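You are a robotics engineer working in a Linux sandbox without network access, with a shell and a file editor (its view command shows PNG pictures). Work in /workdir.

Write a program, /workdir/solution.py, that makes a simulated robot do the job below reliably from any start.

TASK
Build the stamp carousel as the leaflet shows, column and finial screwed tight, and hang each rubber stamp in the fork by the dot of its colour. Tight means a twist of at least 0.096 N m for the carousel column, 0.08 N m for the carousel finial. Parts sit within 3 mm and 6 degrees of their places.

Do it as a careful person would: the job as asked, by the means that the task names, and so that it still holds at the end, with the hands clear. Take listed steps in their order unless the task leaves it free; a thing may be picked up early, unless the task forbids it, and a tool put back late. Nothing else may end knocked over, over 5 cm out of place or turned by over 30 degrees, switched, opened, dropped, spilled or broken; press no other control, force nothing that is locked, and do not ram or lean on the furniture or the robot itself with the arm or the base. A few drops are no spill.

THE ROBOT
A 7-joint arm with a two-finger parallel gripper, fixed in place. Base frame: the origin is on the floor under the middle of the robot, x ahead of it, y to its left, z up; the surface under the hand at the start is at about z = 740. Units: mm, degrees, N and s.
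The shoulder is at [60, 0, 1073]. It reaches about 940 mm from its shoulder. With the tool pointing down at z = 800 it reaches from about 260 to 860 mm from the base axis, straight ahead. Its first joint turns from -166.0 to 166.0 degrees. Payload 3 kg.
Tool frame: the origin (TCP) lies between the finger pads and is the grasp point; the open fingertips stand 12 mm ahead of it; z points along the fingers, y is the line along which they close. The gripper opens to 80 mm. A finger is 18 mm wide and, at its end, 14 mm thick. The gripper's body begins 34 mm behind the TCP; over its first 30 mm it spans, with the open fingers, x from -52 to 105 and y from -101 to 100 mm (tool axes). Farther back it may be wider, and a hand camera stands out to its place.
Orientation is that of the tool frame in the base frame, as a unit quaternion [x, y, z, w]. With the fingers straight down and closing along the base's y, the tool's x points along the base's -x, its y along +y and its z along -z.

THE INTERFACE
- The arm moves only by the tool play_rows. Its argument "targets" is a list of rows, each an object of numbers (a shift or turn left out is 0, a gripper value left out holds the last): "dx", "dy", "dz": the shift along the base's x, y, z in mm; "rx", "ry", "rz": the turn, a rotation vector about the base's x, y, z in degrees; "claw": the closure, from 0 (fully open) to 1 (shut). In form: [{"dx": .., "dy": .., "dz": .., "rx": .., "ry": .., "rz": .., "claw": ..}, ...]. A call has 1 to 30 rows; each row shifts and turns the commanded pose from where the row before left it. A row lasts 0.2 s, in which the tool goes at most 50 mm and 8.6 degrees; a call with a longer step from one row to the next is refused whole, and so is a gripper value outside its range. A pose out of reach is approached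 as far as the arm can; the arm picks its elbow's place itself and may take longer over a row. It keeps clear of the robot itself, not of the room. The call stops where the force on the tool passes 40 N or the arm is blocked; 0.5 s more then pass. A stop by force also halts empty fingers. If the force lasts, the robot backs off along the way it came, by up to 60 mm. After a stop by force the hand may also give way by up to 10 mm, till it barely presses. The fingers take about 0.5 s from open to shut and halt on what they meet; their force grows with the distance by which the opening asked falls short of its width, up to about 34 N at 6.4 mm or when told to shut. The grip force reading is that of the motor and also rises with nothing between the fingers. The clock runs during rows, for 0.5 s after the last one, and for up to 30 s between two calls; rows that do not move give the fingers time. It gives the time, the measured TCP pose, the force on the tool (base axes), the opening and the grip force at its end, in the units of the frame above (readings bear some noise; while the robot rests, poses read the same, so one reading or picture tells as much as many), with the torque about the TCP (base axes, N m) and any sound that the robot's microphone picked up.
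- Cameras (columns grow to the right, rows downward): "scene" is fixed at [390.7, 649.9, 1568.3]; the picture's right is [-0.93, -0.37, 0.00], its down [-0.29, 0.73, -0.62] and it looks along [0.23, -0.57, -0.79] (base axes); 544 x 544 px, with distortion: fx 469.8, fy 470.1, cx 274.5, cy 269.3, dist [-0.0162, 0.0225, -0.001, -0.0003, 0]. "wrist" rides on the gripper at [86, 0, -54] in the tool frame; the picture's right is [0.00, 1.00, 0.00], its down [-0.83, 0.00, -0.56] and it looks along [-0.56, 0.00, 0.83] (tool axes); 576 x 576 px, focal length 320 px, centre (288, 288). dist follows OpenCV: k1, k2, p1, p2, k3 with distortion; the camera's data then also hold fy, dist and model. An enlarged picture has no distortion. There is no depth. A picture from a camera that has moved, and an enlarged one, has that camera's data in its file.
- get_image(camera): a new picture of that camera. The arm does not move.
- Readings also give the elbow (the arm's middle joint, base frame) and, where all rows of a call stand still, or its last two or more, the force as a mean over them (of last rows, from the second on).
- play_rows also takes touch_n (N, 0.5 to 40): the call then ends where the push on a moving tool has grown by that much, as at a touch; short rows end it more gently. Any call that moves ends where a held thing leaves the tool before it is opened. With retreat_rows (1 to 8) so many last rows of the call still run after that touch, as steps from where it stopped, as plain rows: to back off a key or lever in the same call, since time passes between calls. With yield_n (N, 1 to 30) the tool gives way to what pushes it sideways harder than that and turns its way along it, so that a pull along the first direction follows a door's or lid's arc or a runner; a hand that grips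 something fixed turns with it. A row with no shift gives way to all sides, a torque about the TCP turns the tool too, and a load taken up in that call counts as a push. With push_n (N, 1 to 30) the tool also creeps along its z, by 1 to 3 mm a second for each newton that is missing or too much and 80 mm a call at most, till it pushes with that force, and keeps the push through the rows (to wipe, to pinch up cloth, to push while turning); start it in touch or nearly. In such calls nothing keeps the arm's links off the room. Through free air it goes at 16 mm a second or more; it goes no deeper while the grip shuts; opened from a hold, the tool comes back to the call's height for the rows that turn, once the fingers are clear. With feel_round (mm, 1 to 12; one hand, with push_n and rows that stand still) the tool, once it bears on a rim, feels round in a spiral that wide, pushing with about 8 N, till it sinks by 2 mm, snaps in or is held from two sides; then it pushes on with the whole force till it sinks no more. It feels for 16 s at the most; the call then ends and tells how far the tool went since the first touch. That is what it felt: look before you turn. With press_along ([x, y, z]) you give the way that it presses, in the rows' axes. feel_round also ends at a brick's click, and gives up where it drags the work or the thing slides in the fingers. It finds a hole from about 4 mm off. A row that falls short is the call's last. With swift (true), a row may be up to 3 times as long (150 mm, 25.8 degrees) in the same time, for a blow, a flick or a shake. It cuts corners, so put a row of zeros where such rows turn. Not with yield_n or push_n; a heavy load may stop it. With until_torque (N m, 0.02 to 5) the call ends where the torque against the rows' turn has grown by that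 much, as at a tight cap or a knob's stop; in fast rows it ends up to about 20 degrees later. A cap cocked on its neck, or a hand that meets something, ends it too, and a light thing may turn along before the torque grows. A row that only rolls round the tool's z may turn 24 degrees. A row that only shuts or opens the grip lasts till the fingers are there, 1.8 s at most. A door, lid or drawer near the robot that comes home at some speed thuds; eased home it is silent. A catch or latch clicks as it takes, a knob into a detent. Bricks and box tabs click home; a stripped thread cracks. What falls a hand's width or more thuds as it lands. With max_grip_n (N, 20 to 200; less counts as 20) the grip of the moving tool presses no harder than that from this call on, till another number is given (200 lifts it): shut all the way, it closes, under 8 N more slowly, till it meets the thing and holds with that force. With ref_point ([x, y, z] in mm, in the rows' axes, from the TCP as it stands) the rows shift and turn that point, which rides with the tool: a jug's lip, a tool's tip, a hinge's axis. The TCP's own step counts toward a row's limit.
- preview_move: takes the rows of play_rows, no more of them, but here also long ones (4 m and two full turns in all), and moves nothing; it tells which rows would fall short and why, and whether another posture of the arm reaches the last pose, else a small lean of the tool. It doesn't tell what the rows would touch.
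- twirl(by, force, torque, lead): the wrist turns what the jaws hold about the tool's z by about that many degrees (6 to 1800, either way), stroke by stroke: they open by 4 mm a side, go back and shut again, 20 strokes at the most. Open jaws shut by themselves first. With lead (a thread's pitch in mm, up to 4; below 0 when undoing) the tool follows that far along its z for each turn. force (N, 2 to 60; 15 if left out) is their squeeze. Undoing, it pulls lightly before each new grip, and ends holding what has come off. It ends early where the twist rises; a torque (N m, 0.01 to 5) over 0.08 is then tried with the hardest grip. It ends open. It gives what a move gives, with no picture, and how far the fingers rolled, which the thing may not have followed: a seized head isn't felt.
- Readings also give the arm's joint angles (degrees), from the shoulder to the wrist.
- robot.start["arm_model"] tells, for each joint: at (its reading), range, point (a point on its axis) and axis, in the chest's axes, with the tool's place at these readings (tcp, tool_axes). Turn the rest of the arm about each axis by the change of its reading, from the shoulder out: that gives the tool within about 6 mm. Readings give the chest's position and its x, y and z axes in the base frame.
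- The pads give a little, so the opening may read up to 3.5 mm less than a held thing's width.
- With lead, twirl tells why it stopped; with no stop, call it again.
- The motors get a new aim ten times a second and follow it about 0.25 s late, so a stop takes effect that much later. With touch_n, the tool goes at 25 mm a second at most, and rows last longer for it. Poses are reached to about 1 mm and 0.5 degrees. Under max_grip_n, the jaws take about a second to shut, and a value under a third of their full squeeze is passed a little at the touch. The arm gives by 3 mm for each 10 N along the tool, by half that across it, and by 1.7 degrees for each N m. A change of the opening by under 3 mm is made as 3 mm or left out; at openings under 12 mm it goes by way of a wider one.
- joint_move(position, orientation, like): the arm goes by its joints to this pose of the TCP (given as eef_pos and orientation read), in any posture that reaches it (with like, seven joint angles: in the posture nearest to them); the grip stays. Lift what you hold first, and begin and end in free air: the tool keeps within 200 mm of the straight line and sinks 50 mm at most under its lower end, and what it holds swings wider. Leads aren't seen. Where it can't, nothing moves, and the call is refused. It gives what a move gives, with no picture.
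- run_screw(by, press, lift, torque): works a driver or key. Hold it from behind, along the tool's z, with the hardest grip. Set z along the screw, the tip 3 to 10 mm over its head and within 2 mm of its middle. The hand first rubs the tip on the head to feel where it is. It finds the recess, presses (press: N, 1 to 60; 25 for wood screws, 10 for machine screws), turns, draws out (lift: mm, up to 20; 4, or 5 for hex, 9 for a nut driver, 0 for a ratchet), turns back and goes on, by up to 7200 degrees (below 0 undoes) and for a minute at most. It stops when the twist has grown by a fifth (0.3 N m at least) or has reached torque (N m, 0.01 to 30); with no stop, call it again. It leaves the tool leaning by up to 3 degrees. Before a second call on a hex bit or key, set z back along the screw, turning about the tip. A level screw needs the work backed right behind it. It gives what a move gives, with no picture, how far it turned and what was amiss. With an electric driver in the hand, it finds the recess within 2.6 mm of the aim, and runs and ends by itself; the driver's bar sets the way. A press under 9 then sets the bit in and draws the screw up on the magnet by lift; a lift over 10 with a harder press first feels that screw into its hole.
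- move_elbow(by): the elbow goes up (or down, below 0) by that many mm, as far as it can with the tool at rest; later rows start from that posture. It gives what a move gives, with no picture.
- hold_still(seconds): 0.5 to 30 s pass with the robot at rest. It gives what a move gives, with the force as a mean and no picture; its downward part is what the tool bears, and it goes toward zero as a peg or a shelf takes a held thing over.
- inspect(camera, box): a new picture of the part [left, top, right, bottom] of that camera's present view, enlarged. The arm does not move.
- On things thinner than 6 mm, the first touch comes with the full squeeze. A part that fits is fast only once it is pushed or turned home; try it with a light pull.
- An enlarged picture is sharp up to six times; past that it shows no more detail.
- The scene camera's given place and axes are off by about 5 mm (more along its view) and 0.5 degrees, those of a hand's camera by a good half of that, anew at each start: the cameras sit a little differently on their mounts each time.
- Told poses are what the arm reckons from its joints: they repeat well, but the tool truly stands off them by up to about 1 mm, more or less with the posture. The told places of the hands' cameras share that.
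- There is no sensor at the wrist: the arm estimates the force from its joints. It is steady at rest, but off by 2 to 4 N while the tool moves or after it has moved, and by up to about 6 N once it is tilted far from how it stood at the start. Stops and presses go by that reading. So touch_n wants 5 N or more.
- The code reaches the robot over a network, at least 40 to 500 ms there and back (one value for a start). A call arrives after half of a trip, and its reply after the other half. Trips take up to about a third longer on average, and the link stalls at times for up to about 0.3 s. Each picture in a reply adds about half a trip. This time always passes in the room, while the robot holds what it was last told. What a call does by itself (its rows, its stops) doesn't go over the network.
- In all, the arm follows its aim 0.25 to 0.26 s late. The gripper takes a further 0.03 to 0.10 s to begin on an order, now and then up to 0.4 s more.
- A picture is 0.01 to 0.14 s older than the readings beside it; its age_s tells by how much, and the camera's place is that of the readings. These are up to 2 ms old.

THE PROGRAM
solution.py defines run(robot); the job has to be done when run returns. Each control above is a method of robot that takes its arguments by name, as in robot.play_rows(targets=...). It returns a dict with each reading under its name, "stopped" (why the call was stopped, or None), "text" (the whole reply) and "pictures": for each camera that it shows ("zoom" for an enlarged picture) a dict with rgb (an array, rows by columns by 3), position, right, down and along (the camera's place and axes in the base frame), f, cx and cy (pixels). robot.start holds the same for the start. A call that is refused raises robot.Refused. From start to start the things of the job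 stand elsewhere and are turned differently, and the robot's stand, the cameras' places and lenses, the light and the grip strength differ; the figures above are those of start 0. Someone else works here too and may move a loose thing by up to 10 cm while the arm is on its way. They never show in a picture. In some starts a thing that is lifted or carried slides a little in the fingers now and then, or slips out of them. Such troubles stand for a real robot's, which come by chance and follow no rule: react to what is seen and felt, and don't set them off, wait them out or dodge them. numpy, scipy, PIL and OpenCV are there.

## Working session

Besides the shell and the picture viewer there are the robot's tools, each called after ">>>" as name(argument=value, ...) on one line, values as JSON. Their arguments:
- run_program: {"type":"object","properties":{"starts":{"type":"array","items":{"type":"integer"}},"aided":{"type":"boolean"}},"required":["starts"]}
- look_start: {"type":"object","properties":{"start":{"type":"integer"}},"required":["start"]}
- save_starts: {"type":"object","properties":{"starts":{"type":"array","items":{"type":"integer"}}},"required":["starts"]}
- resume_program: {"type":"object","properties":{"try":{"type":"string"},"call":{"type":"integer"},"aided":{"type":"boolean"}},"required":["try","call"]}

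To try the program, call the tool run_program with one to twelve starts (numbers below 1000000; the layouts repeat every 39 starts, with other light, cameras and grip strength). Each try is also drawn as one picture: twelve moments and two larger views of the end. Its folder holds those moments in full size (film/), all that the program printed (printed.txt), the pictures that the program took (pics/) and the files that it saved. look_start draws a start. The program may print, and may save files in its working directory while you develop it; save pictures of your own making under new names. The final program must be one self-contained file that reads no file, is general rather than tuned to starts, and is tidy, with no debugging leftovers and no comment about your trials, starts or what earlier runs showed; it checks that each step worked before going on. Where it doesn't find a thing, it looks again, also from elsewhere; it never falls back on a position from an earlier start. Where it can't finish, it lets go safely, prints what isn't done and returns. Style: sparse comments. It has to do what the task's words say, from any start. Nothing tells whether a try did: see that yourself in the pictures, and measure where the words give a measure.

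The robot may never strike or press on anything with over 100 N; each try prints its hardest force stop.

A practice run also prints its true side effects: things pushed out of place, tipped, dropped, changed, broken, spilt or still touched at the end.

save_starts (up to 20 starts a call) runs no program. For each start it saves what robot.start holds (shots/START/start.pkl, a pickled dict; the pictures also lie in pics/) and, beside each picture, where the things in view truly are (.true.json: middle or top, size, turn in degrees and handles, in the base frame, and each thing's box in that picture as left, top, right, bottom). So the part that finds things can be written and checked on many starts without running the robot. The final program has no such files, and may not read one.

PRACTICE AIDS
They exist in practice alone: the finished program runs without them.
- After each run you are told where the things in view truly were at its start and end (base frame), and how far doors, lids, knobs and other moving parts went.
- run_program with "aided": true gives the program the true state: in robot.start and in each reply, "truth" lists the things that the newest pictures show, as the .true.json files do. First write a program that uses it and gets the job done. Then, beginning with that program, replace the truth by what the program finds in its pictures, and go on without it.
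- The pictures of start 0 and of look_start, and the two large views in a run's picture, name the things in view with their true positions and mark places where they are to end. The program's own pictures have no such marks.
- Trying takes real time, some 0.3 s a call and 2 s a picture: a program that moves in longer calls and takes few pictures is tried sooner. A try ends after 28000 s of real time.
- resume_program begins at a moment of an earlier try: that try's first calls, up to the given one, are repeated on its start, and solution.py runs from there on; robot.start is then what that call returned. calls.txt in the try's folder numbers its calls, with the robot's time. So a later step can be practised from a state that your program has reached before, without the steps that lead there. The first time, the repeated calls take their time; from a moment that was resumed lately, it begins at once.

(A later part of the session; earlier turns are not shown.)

>>> run_program(starts=[33,34,35,36,39,40,41,42,43,44,45,46], aided=false)

```text
start 33: the program ran to its end; ended at 1659 s after 968 calls; force stops 0; side effects: none; picture: runs/035_start33/film.png
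truly, at the start (base frame, mm): carousel wheel middle [731.0, 566.0, 755.0], turned 113.0 degrees; brass collar middle [683.0, 265.0, 744.0], turned -21.0 degrees; red rubber stamp middle [556.0, -121.0, 776.0], turned -81.0 degrees; orange rubber stamp middle [620.0, -116.0, 776.0], turned -101.0 degrees; yellow rubber stamp middle [467.0, 130.0, 776.0], turned -128.0 degrees; green rubber stamp middle [479.0, -10.0, 776.0], turned 70.0 degrees; blue rubber stamp middle [662.0, 41.0, 776.0], turned -110.0 degrees; purple rubber stamp middle [754.0, -57.0, 776.0], turned -123.0 degrees; pink rubber stamp middle [581.0, -189.0, 776.0], turned -1.0 degrees; brown rubber stamp middle [527.0, -264.0, 776.0], turned -11.0 degrees; black rubber stamp middle [765.0, -141.0, 776.0], turned -58.0 degrees; white rubber stamp middle [425.0, -132.0, 776.0], turned 120.0 degrees; carousel column middle [432.0, 306.0, 757.0], turned 76.0 degrees; carousel finial middle [324.0, 385.0, 755.0], turned 172.0 degrees; carousel foot middle [610.0, 150.0, 761.0], turned -90.0 degrees
truly, at the end (base frame, mm): carousel wheel middle [611.0, 149.0, 883.0], turned -163.0 degrees; brass collar middle [611.0, 149.0, 903.0], turned 110.0 degrees; red rubber stamp middle [587.0, 227.0, 861.0], turned -163.0 degrees; orange rubber stamp middle [546.0, 199.0, 861.0], turned -127.0 degrees; yellow rubber stamp middle [530.0, 151.0, 861.0], turned -93.0 degrees; green rubber stamp middle [544.0, 102.0, 861.0], turned -55.0 degrees; blue rubber stamp middle [584.0, 72.0, 861.0], turned -20.0 degrees; purple rubber stamp middle [635.0, 71.0, 861.0], turned 17.0 degrees; pink rubber stamp middle [676.0, 100.0, 861.0], turned 52.0 degrees; brown rubber stamp middle [693.0, 147.0, 861.0], turned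 89.0 degrees; black rubber stamp middle [679.0, 196.0, 861.0], turned 125.0 degrees; white rubber stamp middle [638.0, 226.0, 861.0], turned 161.0 degrees; carousel column middle [610.0, 149.0, 843.0], turned 39.0 degrees; carousel finial middle [610.0, 149.0, 923.0], turned -39.0 degrees; carousel foot middle [610.0, 149.0, 761.0], turned -92.0 degrees
[968] The carousel is built and all stamps hang.
[968] cpu 53 calls 968

start 34: the program ran to its end; ended at 2001 s after 966 calls; force stops 0; side effects: none; picture: runs/035_start34/film.png
truly, at the start (base frame, mm): carousel wheel middle [696.0, 352.0, 755.0], turned -90.0 degrees; brass collar middle [545.0, 153.0, 744.0], turned -75.0 degrees; red rubber stamp middle [492.0, -41.0, 776.0], turned -129.0 degrees; orange rubber stamp middle [634.0, -121.0, 776.0], turned -115.0 degrees; yellow rubber stamp middle [668.0, -22.0, 776.0], turned 46.0 degrees; green rubber stamp middle [536.0, 47.0, 776.0], turned 108.0 degrees; blue rubber stamp middle [729.0, 37.0, 776.0], turned -39.0 degrees; purple rubber stamp middle [748.0, -67.0, 776.0], turned -114.0 degrees; pink rubber stamp middle [498.0, -124.0, 776.0], turned 10.0 degrees; brown rubber stamp middle [662.0, -183.0, 776.0], turned -62.0 degrees; black rubber stamp middle [786.0, -127.0, 776.0], turned -47.0 degrees; white rubber stamp middle [554.0, -37.0, 776.0], turned 88.0 degrees; carousel column middle [439.0, 176.0, 757.0], turned 125.0 degrees; carousel finial middle [486.0, 315.0, 755.0], turned 105.0 degrees; carousel foot middle [660.0, 150.0, 761.0], turned -90.0 degrees
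truly, at the end (base frame, mm): carousel wheel middle [660.0, 150.0, 883.0], turned -165.0 degrees; brass collar middle [660.0, 150.0, 903.0], turned -55.0 degrees; red rubber stamp middle [639.0, 228.0, 861.0], turned -165.0 degrees; orange rubber stamp middle [597.0, 201.0, 861.0], turned -129.0 degrees; yellow rubber stamp middle [580.0, 154.0, 861.0], turned -94.0 degrees; green rubber stamp middle [592.0, 106.0, 861.0], turned -57.0 degrees; blue rubber stamp middle [632.0, 74.0, 861.0], turned -20.0 degrees; purple rubber stamp middle [683.0, 71.0, 861.0], turned 15.0 degrees; pink rubber stamp middle [724.0, 99.0, 861.0], turned 51.0 degrees; brown rubber stamp middle [742.0, 146.0, 861.0], turned 87.0 degrees; black rubber stamp middle [729.0, 195.0, 861.0], turned 124.0 degrees; white rubber stamp middle [690.0, 226.0, 861.0], turned 159.0 degrees; carousel column middle [660.0, 150.0, 843.0], turned -8.0 degrees; carousel finial middle [660.0, 150.0, 923.0], turned 153.0 degrees; carousel foot middle [660.0, 150.0, 761.0], turned -90.0 degrees
[966] The carousel is built and all stamps hang.
[966] cpu 60 calls 966

start 35: the program ran to its end; ended at 1581 s after 882 calls; force stops 0; side effects: none; picture: runs/035_start35/film.png
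truly, at the start (base frame, mm): carousel wheel middle [651.0, 530.0, 755.0], turned -145.0 degrees; brass collar middle [390.0, 461.0, 744.0], turned 98.0 degrees; red rubber stamp middle [577.0, -99.0, 776.0], turned -133.0 degrees; orange rubber stamp middle [688.0, -62.0, 776.0], turned -86.0 degrees; yellow rubber stamp middle [489.0, 103.0, 776.0], turned 55.0 degrees; green rubber stamp middle [516.0, 4.0, 776.0], turned -15.0 degrees; blue rubber stamp middle [714.0, 152.0, 776.0], turned 115.0 degrees; purple rubber stamp middle [759.0, 69.0, 776.0], turned -121.0 degrees; pink rubber stamp middle [596.0, -40.0, 776.0], turned -31.0 degrees; brown rubber stamp middle [462.0, -219.0, 776.0], turned 173.0 degrees; black rubber stamp middle [639.0, -214.0, 776.0], turned -159.0 degrees; white rubber stamp middle [398.0, 48.0, 776.0], turned -113.0 degrees; carousel column middle [384.0, 301.0, 757.0], turned 95.0 degrees; carousel finial middle [404.0, 515.0, 755.0], turned 140.0 degrees; carousel foot middle [610.0, 200.0, 761.0], turned -90.0 degrees
truly, at the end (base frame, mm): carousel wheel middle [609.0, 199.0, 883.0], turned -159.0 degrees; brass collar middle [609.0, 199.0, 903.0], turned 111.0 degrees; red rubber stamp middle [580.0, 274.0, 861.0], turned -158.0 degrees; orange rubber stamp middle [540.0, 244.0, 861.0], turned -124.0 degrees; yellow rubber stamp middle [528.0, 195.0, 861.0], turned -89.0 degrees; green rubber stamp middle [547.0, 147.0, 861.0], turned -51.0 degrees; blue rubber stamp middle [589.0, 120.0, 861.0], turned -15.0 degrees; purple rubber stamp middle [639.0, 123.0, 861.0], turned 21.0 degrees; pink rubber stamp middle [678.0, 155.0, 861.0], turned 57.0 degrees; brown rubber stamp middle [691.0, 203.0, 861.0], turned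 93.0 degrees; black rubber stamp middle [673.0, 251.0, 861.0], turned 130.0 degrees; white rubber stamp middle [630.0, 277.0, 861.0], turned 165.0 degrees; carousel column middle [609.0, 199.0, 843.0], turned 0.0 degrees; carousel finial middle [609.0, 199.0, 923.0], turned 60.0 degrees; carousel foot middle [609.0, 199.0, 761.0], turned -91.0 degrees
[882] The carousel is built and all stamps hang.
[882] cpu 54 calls 882

start 36: the program ran to its end; ended at 2280 s after 1192 calls; force stops 0; side effects: none; picture: runs/035_start36/film.png
truly, at the start (base frame, mm): carousel wheel middle [407.0, 717.0, 755.0], turned -121.0 degrees; brass collar middle [414.0, 372.0, 744.0], turned -48.0 degrees; red rubber stamp middle [765.0, 97.0, 776.0], turned -74.0 degrees; orange rubber stamp middle [832.0, 196.0, 776.0], turned -20.0 degrees; yellow rubber stamp middle [509.0, 166.0, 776.0], turned -54.0 degrees; green rubber stamp middle [612.0, 181.0, 776.0], turned -76.0 degrees; blue rubber stamp middle [718.0, 453.0, 776.0], turned -110.0 degrees; purple rubber stamp middle [864.0, 246.0, 776.0], turned 42.0 degrees; pink rubber stamp middle [713.0, 26.0, 776.0], turned 118.0 degrees; brown rubber stamp middle [830.0, 64.0, 776.0], turned -39.0 degrees; black rubber stamp middle [731.0, 185.0, 776.0], turned -91.0 degrees; white rubber stamp middle [566.0, 92.0, 776.0], turned 152.0 degrees; carousel column middle [503.0, 453.0, 757.0], turned 150.0 degrees; carousel finial middle [334.0, 491.0, 755.0], turned -103.0 degrees
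truly, at the end (base frame, mm): carousel wheel middle [643.0, 361.0, 883.0], turned 70.0 degrees; brass collar middle [643.0, 361.0, 903.0], turned -51.0 degrees; red rubber stamp middle [722.0, 334.0, 861.0], turned 72.0 degrees; orange rubber stamp middle [723.0, 385.0, 861.0], turned 107.0 degrees; yellow rubber stamp middle [694.0, 427.0, 861.0], turned 143.0 degrees; green rubber stamp middle [646.0, 443.0, 861.0], turned 178.0 degrees; blue rubber stamp middle [598.0, 428.0, 861.0], turned -145.0 degrees; purple rubber stamp middle [567.0, 389.0, 861.0], turned -109.0 degrees; pink rubber stamp middle [565.0, 338.0, 861.0], turned -74.0 degrees; brown rubber stamp middle [594.0, 296.0, 861.0], turned -38.0 degrees; black rubber stamp middle [642.0, 279.0, 861.0], turned -1.0 degrees; white rubber stamp middle [690.0, 293.0, 861.0], turned 35.0 degrees; carousel column middle [643.0, 360.0, 843.0], turned -35.0 degrees; carousel finial middle [643.0, 360.0, 923.0], turned 171.0 degrees
[69] Trying again: the foot has been moved
[276] Trying again: the fingers did not close on the collar
[554] SOUND heard thud
[554] Trying again: the orange stamp slipped out of the fingers
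[591] Trying again: the orange stamp slipped out of the fingers
[897] SOUND heard thud
[897] Trying again: the blue stamp slipped out of the fingers
[1192] The carousel is built and all stamps hang.
[1192] cpu 74 calls 1192

start 39: the program ran to its end; ended at 2205 s after 1334 calls; force stops 0; side effects: none; picture: runs/035_start39/film.png
truly, at the start (base frame, mm): carousel wheel middle [728.0, 353.0, 755.0], turned -93.0 degrees; brass collar middle [535.0, 286.0, 744.0], turned -84.0 degrees; red rubber stamp middle [589.0, -112.0, 776.0], turned 65.0 degrees; orange rubber stamp middle [718.0, -108.0, 776.0], turned 27.0 degrees; yellow rubber stamp middle [469.0, -22.0, 776.0], turned 31.0 degrees; green rubber stamp middle [519.0, 98.0, 776.0], turned -95.0 degrees; blue rubber stamp middle [612.0, -35.0, 776.0], turned 25.0 degrees; purple rubber stamp middle [795.0, 91.0, 776.0], turned -24.0 degrees; pink rubber stamp middle [519.0, -98.0, 776.0], turned 148.0 degrees; brown rubber stamp middle [747.0, -261.0, 776.0], turned -86.0 degrees; black rubber stamp middle [583.0, -251.0, 776.0], turned 90.0 degrees; white rubber stamp middle [642.0, -194.0, 776.0], turned -161.0 degrees; carousel column middle [437.0, 126.0, 757.0], turned -72.0 degrees; carousel finial middle [387.0, 407.0, 755.0], turned -166.0 degrees
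truly, at the end (base frame, mm): carousel wheel middle [659.0, 101.0, 883.0], turned -161.0 degrees; brass collar middle [659.0, 100.0, 903.0], turned 163.0 degrees; red rubber stamp middle [633.0, 178.0, 861.0], turned -161.0 degrees; orange rubber stamp middle [593.0, 147.0, 861.0], turned -125.0 degrees; yellow rubber stamp middle [576.0, 99.0, 861.0], turned -92.0 degrees; green rubber stamp middle [594.0, 51.0, 861.0], turned -53.0 degrees; blue rubber stamp middle [636.0, 23.0, 861.0], turned -16.0 degrees; purple rubber stamp middle [686.0, 22.0, 861.0], turned 18.0 degrees; pink rubber stamp middle [726.0, 54.0, 861.0], turned 55.0 degrees; brown rubber stamp middle [741.0, 102.0, 861.0], turned 88.0 degrees; black rubber stamp middle [724.0, 150.0, 861.0], turned 128.0 degrees; white rubber stamp middle [683.0, 178.0, 861.0], turned 163.0 degrees; carousel column middle [659.0, 100.0, 843.0], turned 6.0 degrees; carousel finial middle [659.0, 100.0, 923.0], turned -162.0 degrees
[227] Trying again: the wheel slipped out of the fingers
[576] SOUND heard thud
[576] Trying again: the yellow stamp slipped out of the fingers
[804] Trying again: the pink stamp slipped out of the fingers
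[1334] The carousel is built and all stamps hang.
[1334] cpu 80 calls 1334

start 40: the program ran to its end; ended at 2139 s after 1170 calls; force stops 0; side effects: none; picture: runs/035_start40/film.png
truly, at the start (base frame, mm): carousel wheel middle [694.0, 525.0, 755.0], turned -124.0 degrees; brass collar middle [523.0, 349.0, 744.0], turned -147.0 degrees; red rubber stamp middle [573.0, -146.0, 776.0], turned 175.0 degrees; orange rubber stamp middle [741.0, -163.0, 776.0], turned -90.0 degrees; yellow rubber stamp middle [446.0, 8.0, 776.0], turned -162.0 degrees; green rubber stamp middle [549.0, -36.0, 776.0], turned -104.0 degrees; blue rubber stamp middle [682.0, -11.0, 776.0], turned -80.0 degrees; purple rubber stamp middle [660.0, -89.0, 776.0], turned -157.0 degrees; pink rubber stamp middle [411.0, -199.0, 776.0], turned 7.0 degrees; brown rubber stamp middle [544.0, -234.0, 776.0], turned -94.0 degrees; black rubber stamp middle [721.0, -233.0, 776.0], turned -93.0 degrees; white rubber stamp middle [483.0, -66.0, 776.0], turned -84.0 degrees; carousel column middle [500.0, 149.0, 757.0], turned 138.0 degrees; carousel finial middle [389.0, 142.0, 755.0], turned -132.0 degrees; carousel foot middle [610.0, 100.0, 761.0], turned -90.0 degrees
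truly, at the end (base frame, mm): carousel wheel middle [609.0, 101.0, 883.0], turned -168.0 degrees; brass collar middle [609.0, 101.0, 903.0], turned 43.0 degrees; red rubber stamp middle [592.0, 181.0, 861.0], turned -168.0 degrees; orange rubber stamp middle [548.0, 156.0, 861.0], turned -133.0 degrees; yellow rubber stamp middle [528.0, 110.0, 861.0], turned -97.0 degrees; green rubber stamp middle [539.0, 60.0, 861.0], turned -59.0 degrees; blue rubber stamp middle [577.0, 27.0, 861.0], turned -23.0 degrees; purple rubber stamp middle [626.0, 22.0, 861.0], turned 12.0 degrees; pink rubber stamp middle [670.0, 47.0, 861.0], turned 48.0 degrees; brown rubber stamp middle [691.0, 93.0, 861.0], turned 85.0 degrees; black rubber stamp middle [681.0, 142.0, 861.0], turned 120.0 degrees; white rubber stamp middle [642.0, 176.0, 861.0], turned 156.0 degrees; carousel column middle [608.0, 101.0, 843.0], turned -11.0 degrees; carousel finial middle [608.0, 101.0, 923.0], turned -159.0 degrees; carousel foot middle [608.0, 101.0, 761.0], turned -91.0 degrees
[290] SOUND heard thud
[290] Trying again: the collar slipped out of the fingers
[328] SOUND heard thud
[328] Trying again: the collar slipped out of the fingers
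[562] Trying again: the orange stamp slipped out of the fingers
[761] Trying again: the wheel is not where it was
[1170] The carousel is built and all stamps hang.
[1170] cpu 66 calls 1170

start 41: the program ran to its end; ended at 1596 s after 839 calls; force stops 0; side effects: none; picture: runs/035_start41/film.png
truly, at the start (base frame, mm): carousel wheel middle [649.0, 473.0, 755.0], turned 16.0 degrees; brass collar middle [371.0, 545.0, 744.0], turned 108.0 degrees; red rubber stamp middle [455.0, -13.0, 776.0], turned 150.0 degrees; orange rubber stamp middle [626.0, -58.0, 776.0], turned -103.0 degrees; yellow rubber stamp middle [376.0, 186.0, 776.0], turned 13.0 degrees; green rubber stamp middle [443.0, 101.0, 776.0], turned -105.0 degrees; blue rubber stamp middle [765.0, 119.0, 776.0], turned -5.0 degrees; purple rubber stamp middle [660.0, 87.0, 776.0], turned -112.0 degrees; pink rubber stamp middle [410.0, 47.0, 776.0], turned 19.0 degrees; brown rubber stamp middle [580.0, -99.0, 776.0], turned 90.0 degrees; black rubber stamp middle [563.0, -172.0, 776.0], turned 97.0 degrees; white rubber stamp middle [480.0, 46.0, 776.0], turned -17.0 degrees; carousel column middle [479.0, 429.0, 757.0], turned -95.0 degrees; carousel finial middle [318.0, 343.0, 755.0], turned -152.0 degrees; carousel foot middle [610.0, 250.0, 761.0], turned -90.0 degrees
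truly, at the end (base frame, mm): carousel wheel middle [610.0, 250.0, 883.0], turned -154.0 degrees; brass collar middle [610.0, 250.0, 903.0], turned 108.0 degrees; red rubber stamp middle [574.0, 324.0, 861.0], turned -154.0 degrees; orange rubber stamp middle [538.0, 289.0, 861.0], turned -118.0 degrees; yellow rubber stamp middle [529.0, 239.0, 861.0], turned -83.0 degrees; green rubber stamp middle [552.0, 193.0, 861.0], turned -46.0 degrees; blue rubber stamp middle [597.0, 170.0, 861.0], turned -9.0 degrees; purple rubber stamp middle [647.0, 177.0, 861.0], turned 26.0 degrees; pink rubber stamp middle [682.0, 212.0, 861.0], turned 62.0 degrees; brown rubber stamp middle [691.0, 262.0, 861.0], turned 99.0 degrees; black rubber stamp middle [669.0, 308.0, 861.0], turned 135.0 degrees; white rubber stamp middle [623.0, 331.0, 861.0], turned 170.0 degrees; carousel column middle [609.0, 250.0, 843.0], turned 12.0 degrees; carousel finial middle [609.0, 250.0, 923.0], turned 56.0 degrees; carousel foot middle [609.0, 250.0, 761.0], turned -90.0 degrees
[839] The carousel is built and all stamps hang.
[839] cpu 51 calls 839

start 42: the program ran to its end; ended at 865 s after 368 calls; force stops 0; side effects: none; picture: runs/035_start42/film.png
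truly, at the start (base frame, mm): carousel wheel middle [727.0, 525.0, 755.0], turned -5.0 degrees; brass collar middle [759.0, 231.0, 744.0], turned 161.0 degrees; red rubber stamp middle [585.0, -101.0, 776.0], turned -108.0 degrees; orange rubber stamp middle [650.0, -80.0, 776.0], turned -70.0 degrees; yellow rubber stamp middle [544.0, 170.0, 776.0], turned -144.0 degrees; green rubber stamp middle [501.0, 66.0, 776.0], turned 58.0 degrees; blue rubber stamp middle [665.0, 85.0, 776.0], turned -114.0 degrees; purple rubber stamp middle [761.0, 80.0, 776.0], turned -119.0 degrees; pink rubber stamp middle [441.0, -50.0, 776.0], turned 6.0 degrees; brown rubber stamp middle [669.0, -213.0, 776.0], turned -29.0 degrees; black rubber stamp middle [727.0, -158.0, 776.0], turned -101.0 degrees; white rubber stamp middle [575.0, 58.0, 776.0], turned 108.0 degrees; carousel column middle [484.0, 301.0, 757.0], turned -178.0 degrees; carousel finial middle [545.0, 490.0, 755.0], turned -18.0 degrees
truly, at the end (base frame, mm): carousel wheel middle [660.0, 201.0, 883.0], turned 54.0 degrees; brass collar middle [759.0, 231.0, 744.0], turned 161.0 degrees; red rubber stamp middle [585.0, -101.0, 776.0], turned -108.0 degrees; orange rubber stamp middle [650.0, -80.0, 776.0], turned -70.0 degrees; yellow rubber stamp middle [390.0, 291.0, 776.0], turned 15.0 degrees; green rubber stamp middle [501.0, 66.0, 776.0], turned 58.0 degrees; blue rubber stamp middle [700.0, -21.0, 776.0], turned -89.0 degrees; purple rubber stamp middle [521.0, -240.0, 776.0], turned -130.0 degrees; pink rubber stamp middle [441.0, -50.0, 776.0], turned 6.0 degrees; brown rubber stamp middle [669.0, -213.0, 776.0], turned -29.0 degrees; black rubber stamp middle [727.0, -158.0, 776.0], turned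 -101.0 degrees; white rubber stamp middle [575.0, 58.0, 776.0], turned 108.0 degrees; carousel column middle [660.0, 200.0, 843.0], turned -23.0 degrees; carousel finial middle [545.0, 490.0, 755.0], turned -18.0 degrees
[283] Trying again: the collar cannot be got at
[295] Trying again: the collar cannot be got at
[368] Not done: collar, finial, white stamp, black stamp, yellow stamp, orange stamp, red stamp, brown stamp, pink stamp, purple stamp, 
[368] cpu 42 calls 368

start 43: the program ran to its end; ended at 1694 s after 864 calls; force stops 0; side effects: none; picture: runs/035_start43/film.png
truly, at the start (base frame, mm): carousel wheel middle [399.0, 680.0, 755.0], turned 48.0 degrees; brass collar middle [571.0, 604.0, 744.0], turned -89.0 degrees; red rubber stamp middle [574.0, 143.0, 776.0], turned -56.0 degrees; orange rubber stamp middle [765.0, 310.0, 776.0], turned -63.0 degrees; yellow rubber stamp middle [639.0, 276.0, 776.0], turned 41.0 degrees; green rubber stamp middle [718.0, 252.0, 776.0], turned -23.0 degrees; blue rubber stamp middle [697.0, 458.0, 776.0], turned -169.0 degrees; purple rubber stamp middle [803.0, 230.0, 776.0], turned 55.0 degrees; pink rubber stamp middle [691.0, 182.0, 776.0], turned 72.0 degrees; brown rubber stamp middle [812.0, 96.0, 776.0], turned 120.0 degrees; black rubber stamp middle [896.0, 256.0, 776.0], turned -2.0 degrees; white rubber stamp middle [710.0, 119.0, 776.0], turned 87.0 degrees; carousel column middle [322.0, 413.0, 757.0], turned 110.0 degrees; carousel finial middle [166.0, 661.0, 755.0], turned -88.0 degrees
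truly, at the end (base frame, mm): carousel wheel middle [573.0, 432.0, 883.0], turned 78.0 degrees; brass collar middle [573.0, 432.0, 903.0], turned -140.0 degrees; red rubber stamp middle [654.0, 415.0, 861.0], turned 79.0 degrees; orange rubber stamp middle [648.0, 466.0, 861.0], turned 115.0 degrees; yellow rubber stamp middle [613.0, 504.0, 861.0], turned 151.0 degrees; green rubber stamp middle [564.0, 513.0, 861.0], turned -174.0 degrees; blue rubber stamp middle [518.0, 493.0, 861.0], turned -138.0 degrees; purple rubber stamp middle [493.0, 449.0, 861.0], turned -102.0 degrees; pink rubber stamp middle [499.0, 398.0, 861.0], turned -66.0 degrees; brown rubber stamp middle [532.0, 360.0, 861.0], turned -30.0 degrees; black rubber stamp middle [582.0, 351.0, 861.0], turned 6.0 degrees; white rubber stamp middle [628.0, 371.0, 861.0], turned 44.0 degrees; carousel column middle [572.0, 431.0, 843.0], turned -24.0 degrees; carousel finial middle [572.0, 431.0, 923.0], turned -37.0 degrees
[175] SOUND heard thud
[175] Trying again: the wheel slipped out of the fingers
[864] The carousel is built and all stamps hang.
[864] cpu 52 calls 864

start 44: the program ran to its end; ended at 1867 s after 911 calls; force stops 0; side effects: none; picture: runs/035_start44/film.png
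truly, at the start (base frame, mm): carousel wheel middle [707.0, 421.0, 755.0], turned -157.0 degrees; brass collar middle [419.0, 150.0, 744.0], turned -72.0 degrees; red rubber stamp middle [694.0, -29.0, 776.0], turned 18.0 degrees; orange rubber stamp middle [839.0, -86.0, 776.0], turned -144.0 degrees; yellow rubber stamp middle [535.0, 77.0, 776.0], turned 82.0 degrees; green rubber stamp middle [729.0, 73.0, 776.0], turned -109.0 degrees; blue rubber stamp middle [600.0, 96.0, 776.0], turned 66.0 degrees; purple rubber stamp middle [814.0, 25.0, 776.0], turned -78.0 degrees; pink rubber stamp middle [634.0, -154.0, 776.0], turned 178.0 degrees; brown rubber stamp middle [607.0, -92.0, 776.0], turned -19.0 degrees; black rubber stamp middle [717.0, -146.0, 776.0], turned -178.0 degrees; white rubber stamp middle [639.0, 34.0, 776.0], turned 65.0 degrees; carousel column middle [459.0, 396.0, 757.0], turned 173.0 degrees; carousel finial middle [650.0, 616.0, 755.0], turned -50.0 degrees
truly, at the end (base frame, mm): carousel wheel middle [660.0, 200.0, 883.0], turned -160.0 degrees; brass collar middle [660.0, 200.0, 903.0], turned 130.0 degrees; red rubber stamp middle [633.0, 276.0, 861.0], turned -160.0 degrees; orange rubber stamp middle [593.0, 246.0, 861.0], turned -125.0 degrees; yellow rubber stamp middle [579.0, 198.0, 861.0], turned -90.0 degrees; green rubber stamp middle [596.0, 150.0, 861.0], turned -52.0 degrees; blue rubber stamp middle [638.0, 121.0, 861.0], turned -16.0 degrees; purple rubber stamp middle [688.0, 124.0, 861.0], turned 19.0 degrees; pink rubber stamp middle [729.0, 154.0, 861.0], turned 56.0 degrees; brown rubber stamp middle [743.0, 203.0, 861.0], turned 92.0 degrees; black rubber stamp middle [726.0, 250.0, 861.0], turned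 129.0 degrees; white rubber stamp middle [684.0, 278.0, 861.0], turned 163.0 degrees; carousel column middle [660.0, 200.0, 843.0], turned -25.0 degrees; carousel finial middle [660.0, 200.0, 923.0], turned 118.0 degrees
[911] The carousel is built and all stamps hang.
[911] cpu 54 calls 911

start 45: the program ran to its end; ended at 1654 s after 954 calls; force stops 0; side effects: none; picture: runs/035_start45/film.png
truly, at the start (base frame, mm): carousel wheel middle [771.0, 468.0, 755.0], turned 33.0 degrees; brass collar middle [527.0, 123.0, 744.0], turned 59.0 degrees; red rubber stamp middle [619.0, -152.0, 776.0], turned -132.0 degrees; orange rubber stamp middle [855.0, -8.0, 776.0], turned 35.0 degrees; yellow rubber stamp middle [635.0, 39.0, 776.0], turned 100.0 degrees; green rubber stamp middle [578.0, -14.0, 776.0], turned -102.0 degrees; blue rubber stamp middle [818.0, 81.0, 776.0], turned 102.0 degrees; purple rubber stamp middle [784.0, -107.0, 776.0], turned -78.0 degrees; pink rubber stamp middle [507.0, -184.0, 776.0], turned 73.0 degrees; brown rubber stamp middle [622.0, -260.0, 776.0], turned 74.0 degrees; black rubber stamp middle [688.0, -170.0, 776.0], turned -92.0 degrees; white rubber stamp middle [483.0, 26.0, 776.0], turned -17.0 degrees; carousel column middle [569.0, 253.0, 757.0], turned 4.0 degrees; carousel finial middle [580.0, 490.0, 755.0], turned -21.0 degrees; carousel foot middle [710.0, 150.0, 761.0], turned -90.0 degrees
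truly, at the end (base frame, mm): carousel wheel middle [710.0, 149.0, 883.0], turned -165.0 degrees; brass collar middle [710.0, 149.0, 903.0], turned 155.0 degrees; red rubber stamp middle [689.0, 228.0, 861.0], turned -165.0 degrees; orange rubber stamp middle [647.0, 201.0, 861.0], turned -130.0 degrees; yellow rubber stamp middle [629.0, 154.0, 861.0], turned -94.0 degrees; green rubber stamp middle [642.0, 105.0, 861.0], turned -57.0 degrees; blue rubber stamp middle [681.0, 72.0, 861.0], turned -21.0 degrees; purple rubber stamp middle [732.0, 70.0, 861.0], turned 15.0 degrees; pink rubber stamp middle [774.0, 97.0, 861.0], turned 51.0 degrees; brown rubber stamp middle [793.0, 145.0, 861.0], turned 87.0 degrees; black rubber stamp middle [779.0, 194.0, 861.0], turned 123.0 degrees; white rubber stamp middle [740.0, 225.0, 861.0], turned 159.0 degrees; carousel column middle [709.0, 149.0, 843.0], turned -47.0 degrees; carousel finial middle [709.0, 149.0, 923.0], turned 151.0 degrees; carousel foot middle [709.0, 149.0, 761.0], turned -90.0 degrees
[191] SOUND heard thud
[191] Trying again: the yellow stamp slipped out of the fingers
[954] The carousel is built and all stamps hang.
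[954] cpu 55 calls 954

start 46: the program ran to its end; ended at 1671 s after 847 calls; force stops 0; side effects: none; picture: runs/035_start46/film.png
truly, at the start (base frame, mm): carousel wheel middle [651.0, 523.0, 755.0], turned -82.0 degrees; brass collar middle [453.0, 89.0, 744.0], turned -113.0 degrees; red rubber stamp middle [512.0, -113.0, 776.0], turned -139.0 degrees; orange rubber stamp middle [615.0, -93.0, 776.0], turned -85.0 degrees; yellow rubber stamp middle [465.0, 16.0, 776.0], turned -123.0 degrees; green rubber stamp middle [563.0, -67.0, 776.0], turned 91.0 degrees; blue rubber stamp middle [642.0, -11.0, 776.0], turned -168.0 degrees; purple rubber stamp middle [733.0, 57.0, 776.0], turned -31.0 degrees; pink rubber stamp middle [415.0, -175.0, 776.0], turned 106.0 degrees; brown rubber stamp middle [681.0, -216.0, 776.0], turned 97.0 degrees; black rubber stamp middle [692.0, -157.0, 776.0], turned -169.0 degrees; white rubber stamp middle [534.0, 6.0, 776.0], turned -163.0 degrees; carousel column middle [459.0, 294.0, 757.0], turned 25.0 degrees; carousel finial middle [320.0, 330.0, 755.0], turned -148.0 degrees; carousel foot middle [610.0, 200.0, 761.0], turned -90.0 degrees
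truly, at the end (base frame, mm): carousel wheel middle [609.0, 201.0, 883.0], turned 58.0 degrees; brass collar middle [609.0, 201.0, 903.0], turned -25.0 degrees; red rubber stamp middle [680.0, 158.0, 861.0], turned 59.0 degrees; orange rubber stamp middle [691.0, 208.0, 861.0], turned 94.0 degrees; yellow rubber stamp middle [672.0, 255.0, 861.0], turned 131.0 degrees; green rubber stamp middle [629.0, 281.0, 861.0], turned 165.0 degrees; blue rubber stamp middle [578.0, 278.0, 861.0], turned -159.0 degrees; purple rubber stamp middle [539.0, 244.0, 861.0], turned -122.0 degrees; pink rubber stamp middle [527.0, 195.0, 861.0], turned -86.0 degrees; brown rubber stamp middle [547.0, 147.0, 861.0], turned -50.0 degrees; black rubber stamp middle [590.0, 122.0, 861.0], turned -13.0 degrees; white rubber stamp middle [641.0, 125.0, 861.0], turned 23.0 degrees; carousel column middle [608.0, 200.0, 843.0], turned 1.0 degrees; carousel finial middle [608.0, 200.0, 923.0], turned -107.0 degrees; carousel foot middle [608.0, 200.0, 761.0], turned -90.0 degrees
[262] Trying again: the collar slipped out of the fingers
[847] The carousel is built and all stamps hang.
[847] cpu 51 calls 847
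```

```bash
cd /workdir && grep -v "propped" runs/035_start42/log.txt | cut -c1-190 | awk -F'[][]' '$2<=45 || $2>=112' | head -110
```

```text
[24]    locate leaflet [803.19 181.53 739.95] [0. 0. 1.]
[24]    locate wheel [727.34 527.82 739.95] [-0.  0.  1.]
[24]    locate foot [660.2  202.06 739.95] [-0. -0.  1.]
[24]    locate column [408.96 300.69 754.64] [1.   0.02 0.03]
[24]    locate white stamp [575.55  59.86 739.95] [0. 0. 1.]
[24]    locate black stamp [ 728.34 -156.31  739.95] [-0. -0.  1.]
[24]    locate yellow stamp [544.7  172.22 739.95] [ 0. -0.  1.]
[24]    locate orange stamp [650.9  -78.21 739.95] [ 0. -0.  1.]
[24]    locate red stamp [586.04 -99.21 739.95] [-0. -0.  1.]
[24]    locate brown stamp [ 670.63 -211.33  739.95] [-0.  0.  1.]
[24]    locate pink stamp [441.59 -48.76 739.95] [-0.  0.  1.]
[24]    locate purple stamp [762.38  82.06 739.95] [ 0. -0.  1.]
[24]    locate blue stamp [665.44  87.31 739.95] [-0.  0.  1.]
[24]    locate green stamp [501.83  67.76 739.95] [ 0. -0.  1.]
[24]    locate finial [544.24 492.76 739.95] [-0. -0.  1.]
[24]    locate collar [758.93 233.33 739.95] [-0. -0.  1.]
[39]    dots ['green', 'blue', 'purple', 'pink', 'brown', 'black', 'white', 'red', 'orange', 'yellow']
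[39]    == column at 67.8
[119]    look column 0.71 [660.11 201.55 767.86] [-0.11  0.77  0.01] [ 0. -0.  1.]
[119]    == wheel at 400.0
[128]    look column 0.79 [660.15 201.28 768.48] [-0.07  0.5   0.64] [-0. -0.  1.]
[131]    relay yellow stamp Grip(spin=15, lean=0, slant=0)
[135]    refind yellow stamp 0.96 0.8 [544.52 170.39 739.85] [ 0.13 -0.78  0.  ]
[135]    label yellow stamp 1.46 [-0.12  0.43  0.9 ]
[139]    refind yellow stamp 0.97 0.74 [544.96 170.45 739.85] [0.44 0.05 0.  ]
[144]    grasp yellow stamp 0 0.96 [ 0.21 -0.18 -0.22] [ 0.71 -0.3  -0.21]
[144]    park yellow stamp [389.79 291.38 739.85] [0. 0. 1.]
[149]    grasp yellow stamp 0 0.81 [-0.17 -0.78 -0.22] [ 0.02  0.56 -0.33]
[159]    relay purple stamp Grip(spin=0, lean=0, slant=0)
[163]    refind purple stamp 0.96 0.8 [761.66  80.05 739.85] [ 0.13 -0.6   0.  ]
[163]    label purple stamp 1.16 [0.   0.45 0.9 ]
[167]    refind purple stamp 0.97 0.67 [761.92  79.8  739.85] [ 0.26 -0.25 -0.  ]
[172]    grasp purple stamp 0 0.95 [ 0.03  0.25 -0.52] [-0.2  -0.76  0.02]
[172]    park purple stamp [ 521.57 -239.67  739.85] [0. 0. 1.]
[172]    via [478.39 -99.67 899.72]
[180]    grasp purple stamp 0 0.94 [ 0.27 -0.08  0.35] [ 0.05 -0.02  0.18]
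[189]    relay blue stamp Grip(spin=0, lean=0, slant=0)
[193]    refind blue stamp 0.96 0.77 [664.93  85.56 739.85] [ 0.22 -0.44  0.  ]
[193]    label blue stamp 1.37 [0.   0.44 0.9 ]
[197]    refind blue stamp 0.93 0.55 [665.13  85.27 739.85] [ 0.2  -0.29  0.  ]
[202]    grasp blue stamp 0 0.96 [ 0.02  0.13 -0.18] [ 0.21 -0.7  -0.03]
[202]    park blue stamp [699.77 -20.41 739.85] [-0.  0.  1.]
[207]    grasp blue stamp 0 0.93 [-0.35 -0.09 -0.24] [ 0.04 -0.08  0.03]
[216]    relay collar False
[219]    relay collar False
[222]    relay collar False
[225]    fetch wheel [727.43 525.76 739.85] [-0. -0.  1.] Grip(spin=-75, lean=-22, slant=0)
[230]    refind wheel 0.92 0.9 [727.03 525.88 739.85] [-0.4   0.12 -0.  ]
[234]    refind wheel 0.89 0.84 [727.19 525.84 739.85] [ 0.16 -0.04  0.  ]
[239]    grasp wheel 0 0.89 [-0.1  -0.4   0.22] [-0.2  -0.1   0.52]
[241]    refused joint_move it found no way there; nothing moved
[248]    grasp wheel 0 0.9 [ 0.38  0.04 -0.07] [-0.05  0.03  0.13]
[251]    grasp wheel 0 0.92 [ 0.2  -0.12 -0.43] [0.01 0.02 0.01]
[256]    grasp wheel 0 0.91 [ 0.11 -0.01  0.06] [-0.01  0.02  0.03]
[256]    mount wheel [ -0.28   0.04 -50.37] [ 0.5 -0.7 -5.3] 
[271]    look wheel 0.93 [659.77 201.71 868.15] [-0.38  0.43  0.07] [ 0. -0.  1.]
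[271]    == collar at 665.1
[280]    look wheel 0.9 [659.95 201.79 868.35] [0.18 0.08 0.2 ] [-0.  0.  1.]
[283]    fetch collar [758.34 231.68 739.85] [-0.  0.  1.] None
[283]    relay collar False
[283] Trying again: the collar cannot be got at
[292]    look wheel 0.94 [659.94 201.54 868.04] [-0.01 -0.25 -0.31] [-0. -0.  1.]
[295]    fetch collar [758.34 231.68 739.85] [-0.  0.  1.] None
[295]    relay collar False
[295] Trying again: the collar cannot be got at
[304]    look wheel 0.95 [660.08 201.57 868.41] [0.14 0.03 0.37] [-0. -0.  1.]
[307]    fetch collar [758.34 231.68 739.85] [-0.  0.  1.] None
[307]    relay collar False
[307] Trying again: the collar cannot be got at
[316]    look wheel 0.95 [660.01 201.71 868.34] [-0.07  0.14 -0.07] [-0.  0.  1.]
[319]    fetch collar [758.34 231.68 739.85] [-0.  0.  1.] None
[319]    relay collar False
[319] Trying again: the collar cannot be got at
[328]    look wheel 0.94 [659.9  201.79 868.4 ] [-0.12  0.07  0.06] [-0. -0.  1.]
[331]    fetch collar [758.34 231.68 739.85] [-0.  0.  1.] None
[331]    relay collar False
[331] Trying again: the collar cannot be got at
[340]    look wheel 0.94 [660.08 201.7  868.42] [ 0.18 -0.09  0.03] [-0. -0.  1.]
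[343]    fetch collar [758.34 231.68 739.85] [-0.  0.  1.] None
[343]    relay collar False
[343] Trying again: the collar cannot be got at
[352]    look wheel 0.95 [660.07 201.58 868.11] [-0.01 -0.11 -0.32] [-0. -0.  1.]
[355]    fetch collar [758.34 231.68 739.85] [-0.  0.  1.] None
[355]    relay collar False
[355] Trying again: the collar cannot be got at
[364]    look wheel 0.94 [659.92 201.45 868.31] [-0.14 -0.13  0.21] [ 0. -0.  1.]
[367]    fetch collar [758.34 231.68 739.85] [-0.  0.  1.] None
[367]    relay collar False
[367] Trying again: the collar cannot be got at
[368] Not done: collar, finial, white stamp, black stamp, yellow stamp, orange stamp, red stamp, brown stamp, pink stamp, purple stamp, blue stamp, green stamp
[368] cpu 42 calls 368
```

View /workdir/runs/035_start42/film.png

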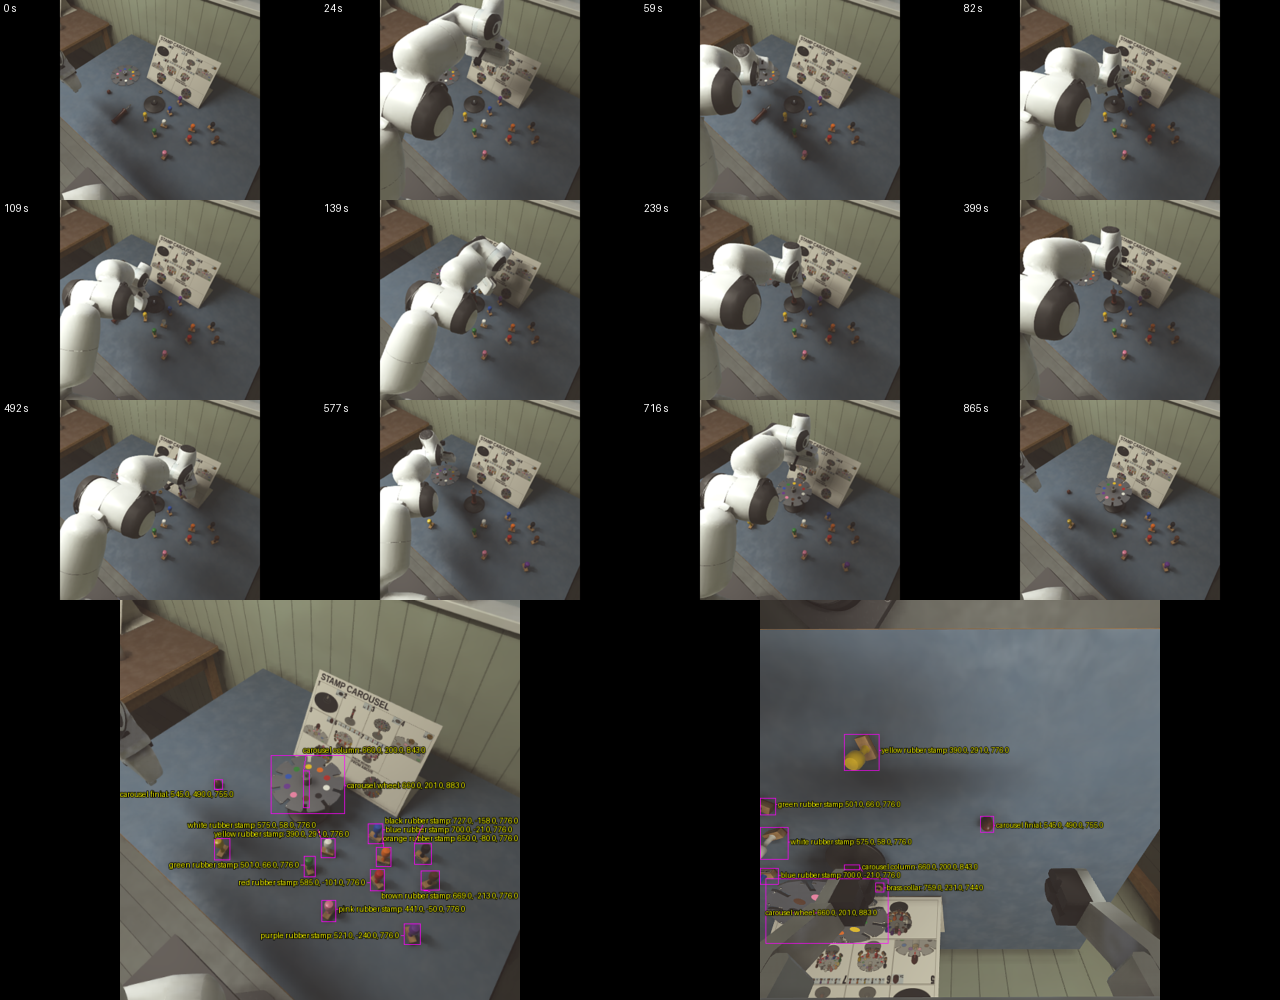

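```bash
cd /workdir && export OMP_NUM_THREADS=1 && cat dev/inj2.py | head -50; grep -h "stand borne" runs/034*/log.txt | head -8 | cut -c1-160; ls -d runs/*start3; grep -h "collar" runs/*start3/log.txt | grep "relay\|fetch" | head -5 | cut -c1-150
```

```text
_init, _inj = Job.__init__, dict(job=None, part=None, left=None, count=0)
DROP_P, DROP_MAX = 0.3, 3


def _new_init(self, robot):
    _init(self, robot)
    _inj.update(job=self, rng=np.random.default_rng(int(robot.start['pictures']['wrist']['rgb'].astype(np.int64).sum())))


Job.__init__ = _new_init


def inject(rec, name, kw):
    job = _inj['job']
    if job is None: return
    if job.held is not _inj['part']:
        rng = _inj['rng']
        _inj['part'], _inj['left'] = job.held, None
        if job.held and _inj['count'] < DROP_MAX and rng.random() < DROP_P:
            _inj['left'] = rng.uniform(35, 250 + 1.2 * norm(flat(job.hand.p - job.foot.p)))
    if _inj['left'] is None: return
    if job.held is job.wheel: _inj['left'] = min(_inj['left'], max(norm(flat(job.hand.p - job.foot.p)) - 110, 0) + 40) if norm(flat(job.hand.p - job.foot.p)) > 150 else 1e9
    if name == 'joint_move':
        d = norm(np.array(kw['position']) - job.hand.p)
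        if d > _inj['left']: raise rec.robot.Refused('injected')
        _inj['left'] -= d
    elif name == 'play_rows' and 'push_n' not in kw:
        rows = kw['targets']
        for i, row in enumerate(rows):
            _inj['left'] -= norm([row.get(k, 0) for k in ('dx', 'dy', 'dz')])
            if _inj['left'] < 0:
                _inj['left'], _inj['count'] = None, _inj['count'] + 1
                rows = rows[:i] + [dict(row, claw=max(1 - (job.hand.width + 8) / 80, 0))] + rows[i + 1:i + 3]
                rec.robot.play_rows(**dict(kw, targets=rows))
                r = dict(rec.robot.play_rows(targets=[{}, {}, {}]))
                r['width'], r['stopped'] = 0.0, 'injected slip'
                print('DROP', job.held.name, np.round(r['eef_pos']), 'r', round(norm(flat(r['eef_pos'] - job.foot.p))))
                return r


_let_go = Job.let_go
SKEW_P = 0.1


def _skewed(self, rise=60):
    part, hand, rng = self.held, self.hand, _inj['rng']
    if part.kind == 'stamp' and rise == 50 and rng.random() < SKEW_P:
        angle, out = rng.choice([-1, 1]) * rng.choice([3, 5, 8, 15, 30, 45]), rng.choice([0, 0, 1.5, 2.5, 4])
[845]    stand borne [-93.9   34.33   0.  ] 1.5 [-7.3  0.9  9.8] 20.7 None
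[870]    stand borne [-73.07  24.09   0.  ] 1.6 [-0.3 -2.7  4.5] 20.1 None
[1239]    stand borne [ 83.03 -32.84   0.  ] 2.5 [ 0.1 -2.   2.4] 0.0 stopped in row 2: the held thing left the tool; the commanded pose is now the measured one
[1259]    stand borne [ 74.68 -29.57   0.  ] 2.2 [-3.3 -1.3 -4. ] 24.3 None
[1279]    stand borne [ 74.42 -28.31   0.  ] 2.3 [-3.6 -0.8 -3.3] 24.3 None
[1299]    stand borne [ 74.72 -28.5    0.  ] 1.2 [-3.2 -2.7 -6. ] 24.3 None
[1338]    stand borne [ 74.63 -28.55   0.  ] 1.4 [ 0.2 -2.6  1.4] 0.0 stopped in row 2: the held thing left the tool; the commanded pose is now the measured one
[1358]    stand borne [ 56.07 -22.32   0.  ] 1.3 [-2.1 -1.1 -3.9] 24.3 None
runs/015_start3
runs/016_start3
runs/018_start3
[212]    relay collar False
[215]    relay collar False
[218]    relay collar False
[279]    fetch collar [757.8  229.   739.15] [-0.  0.  1.] None
[279]    relay collar False
```

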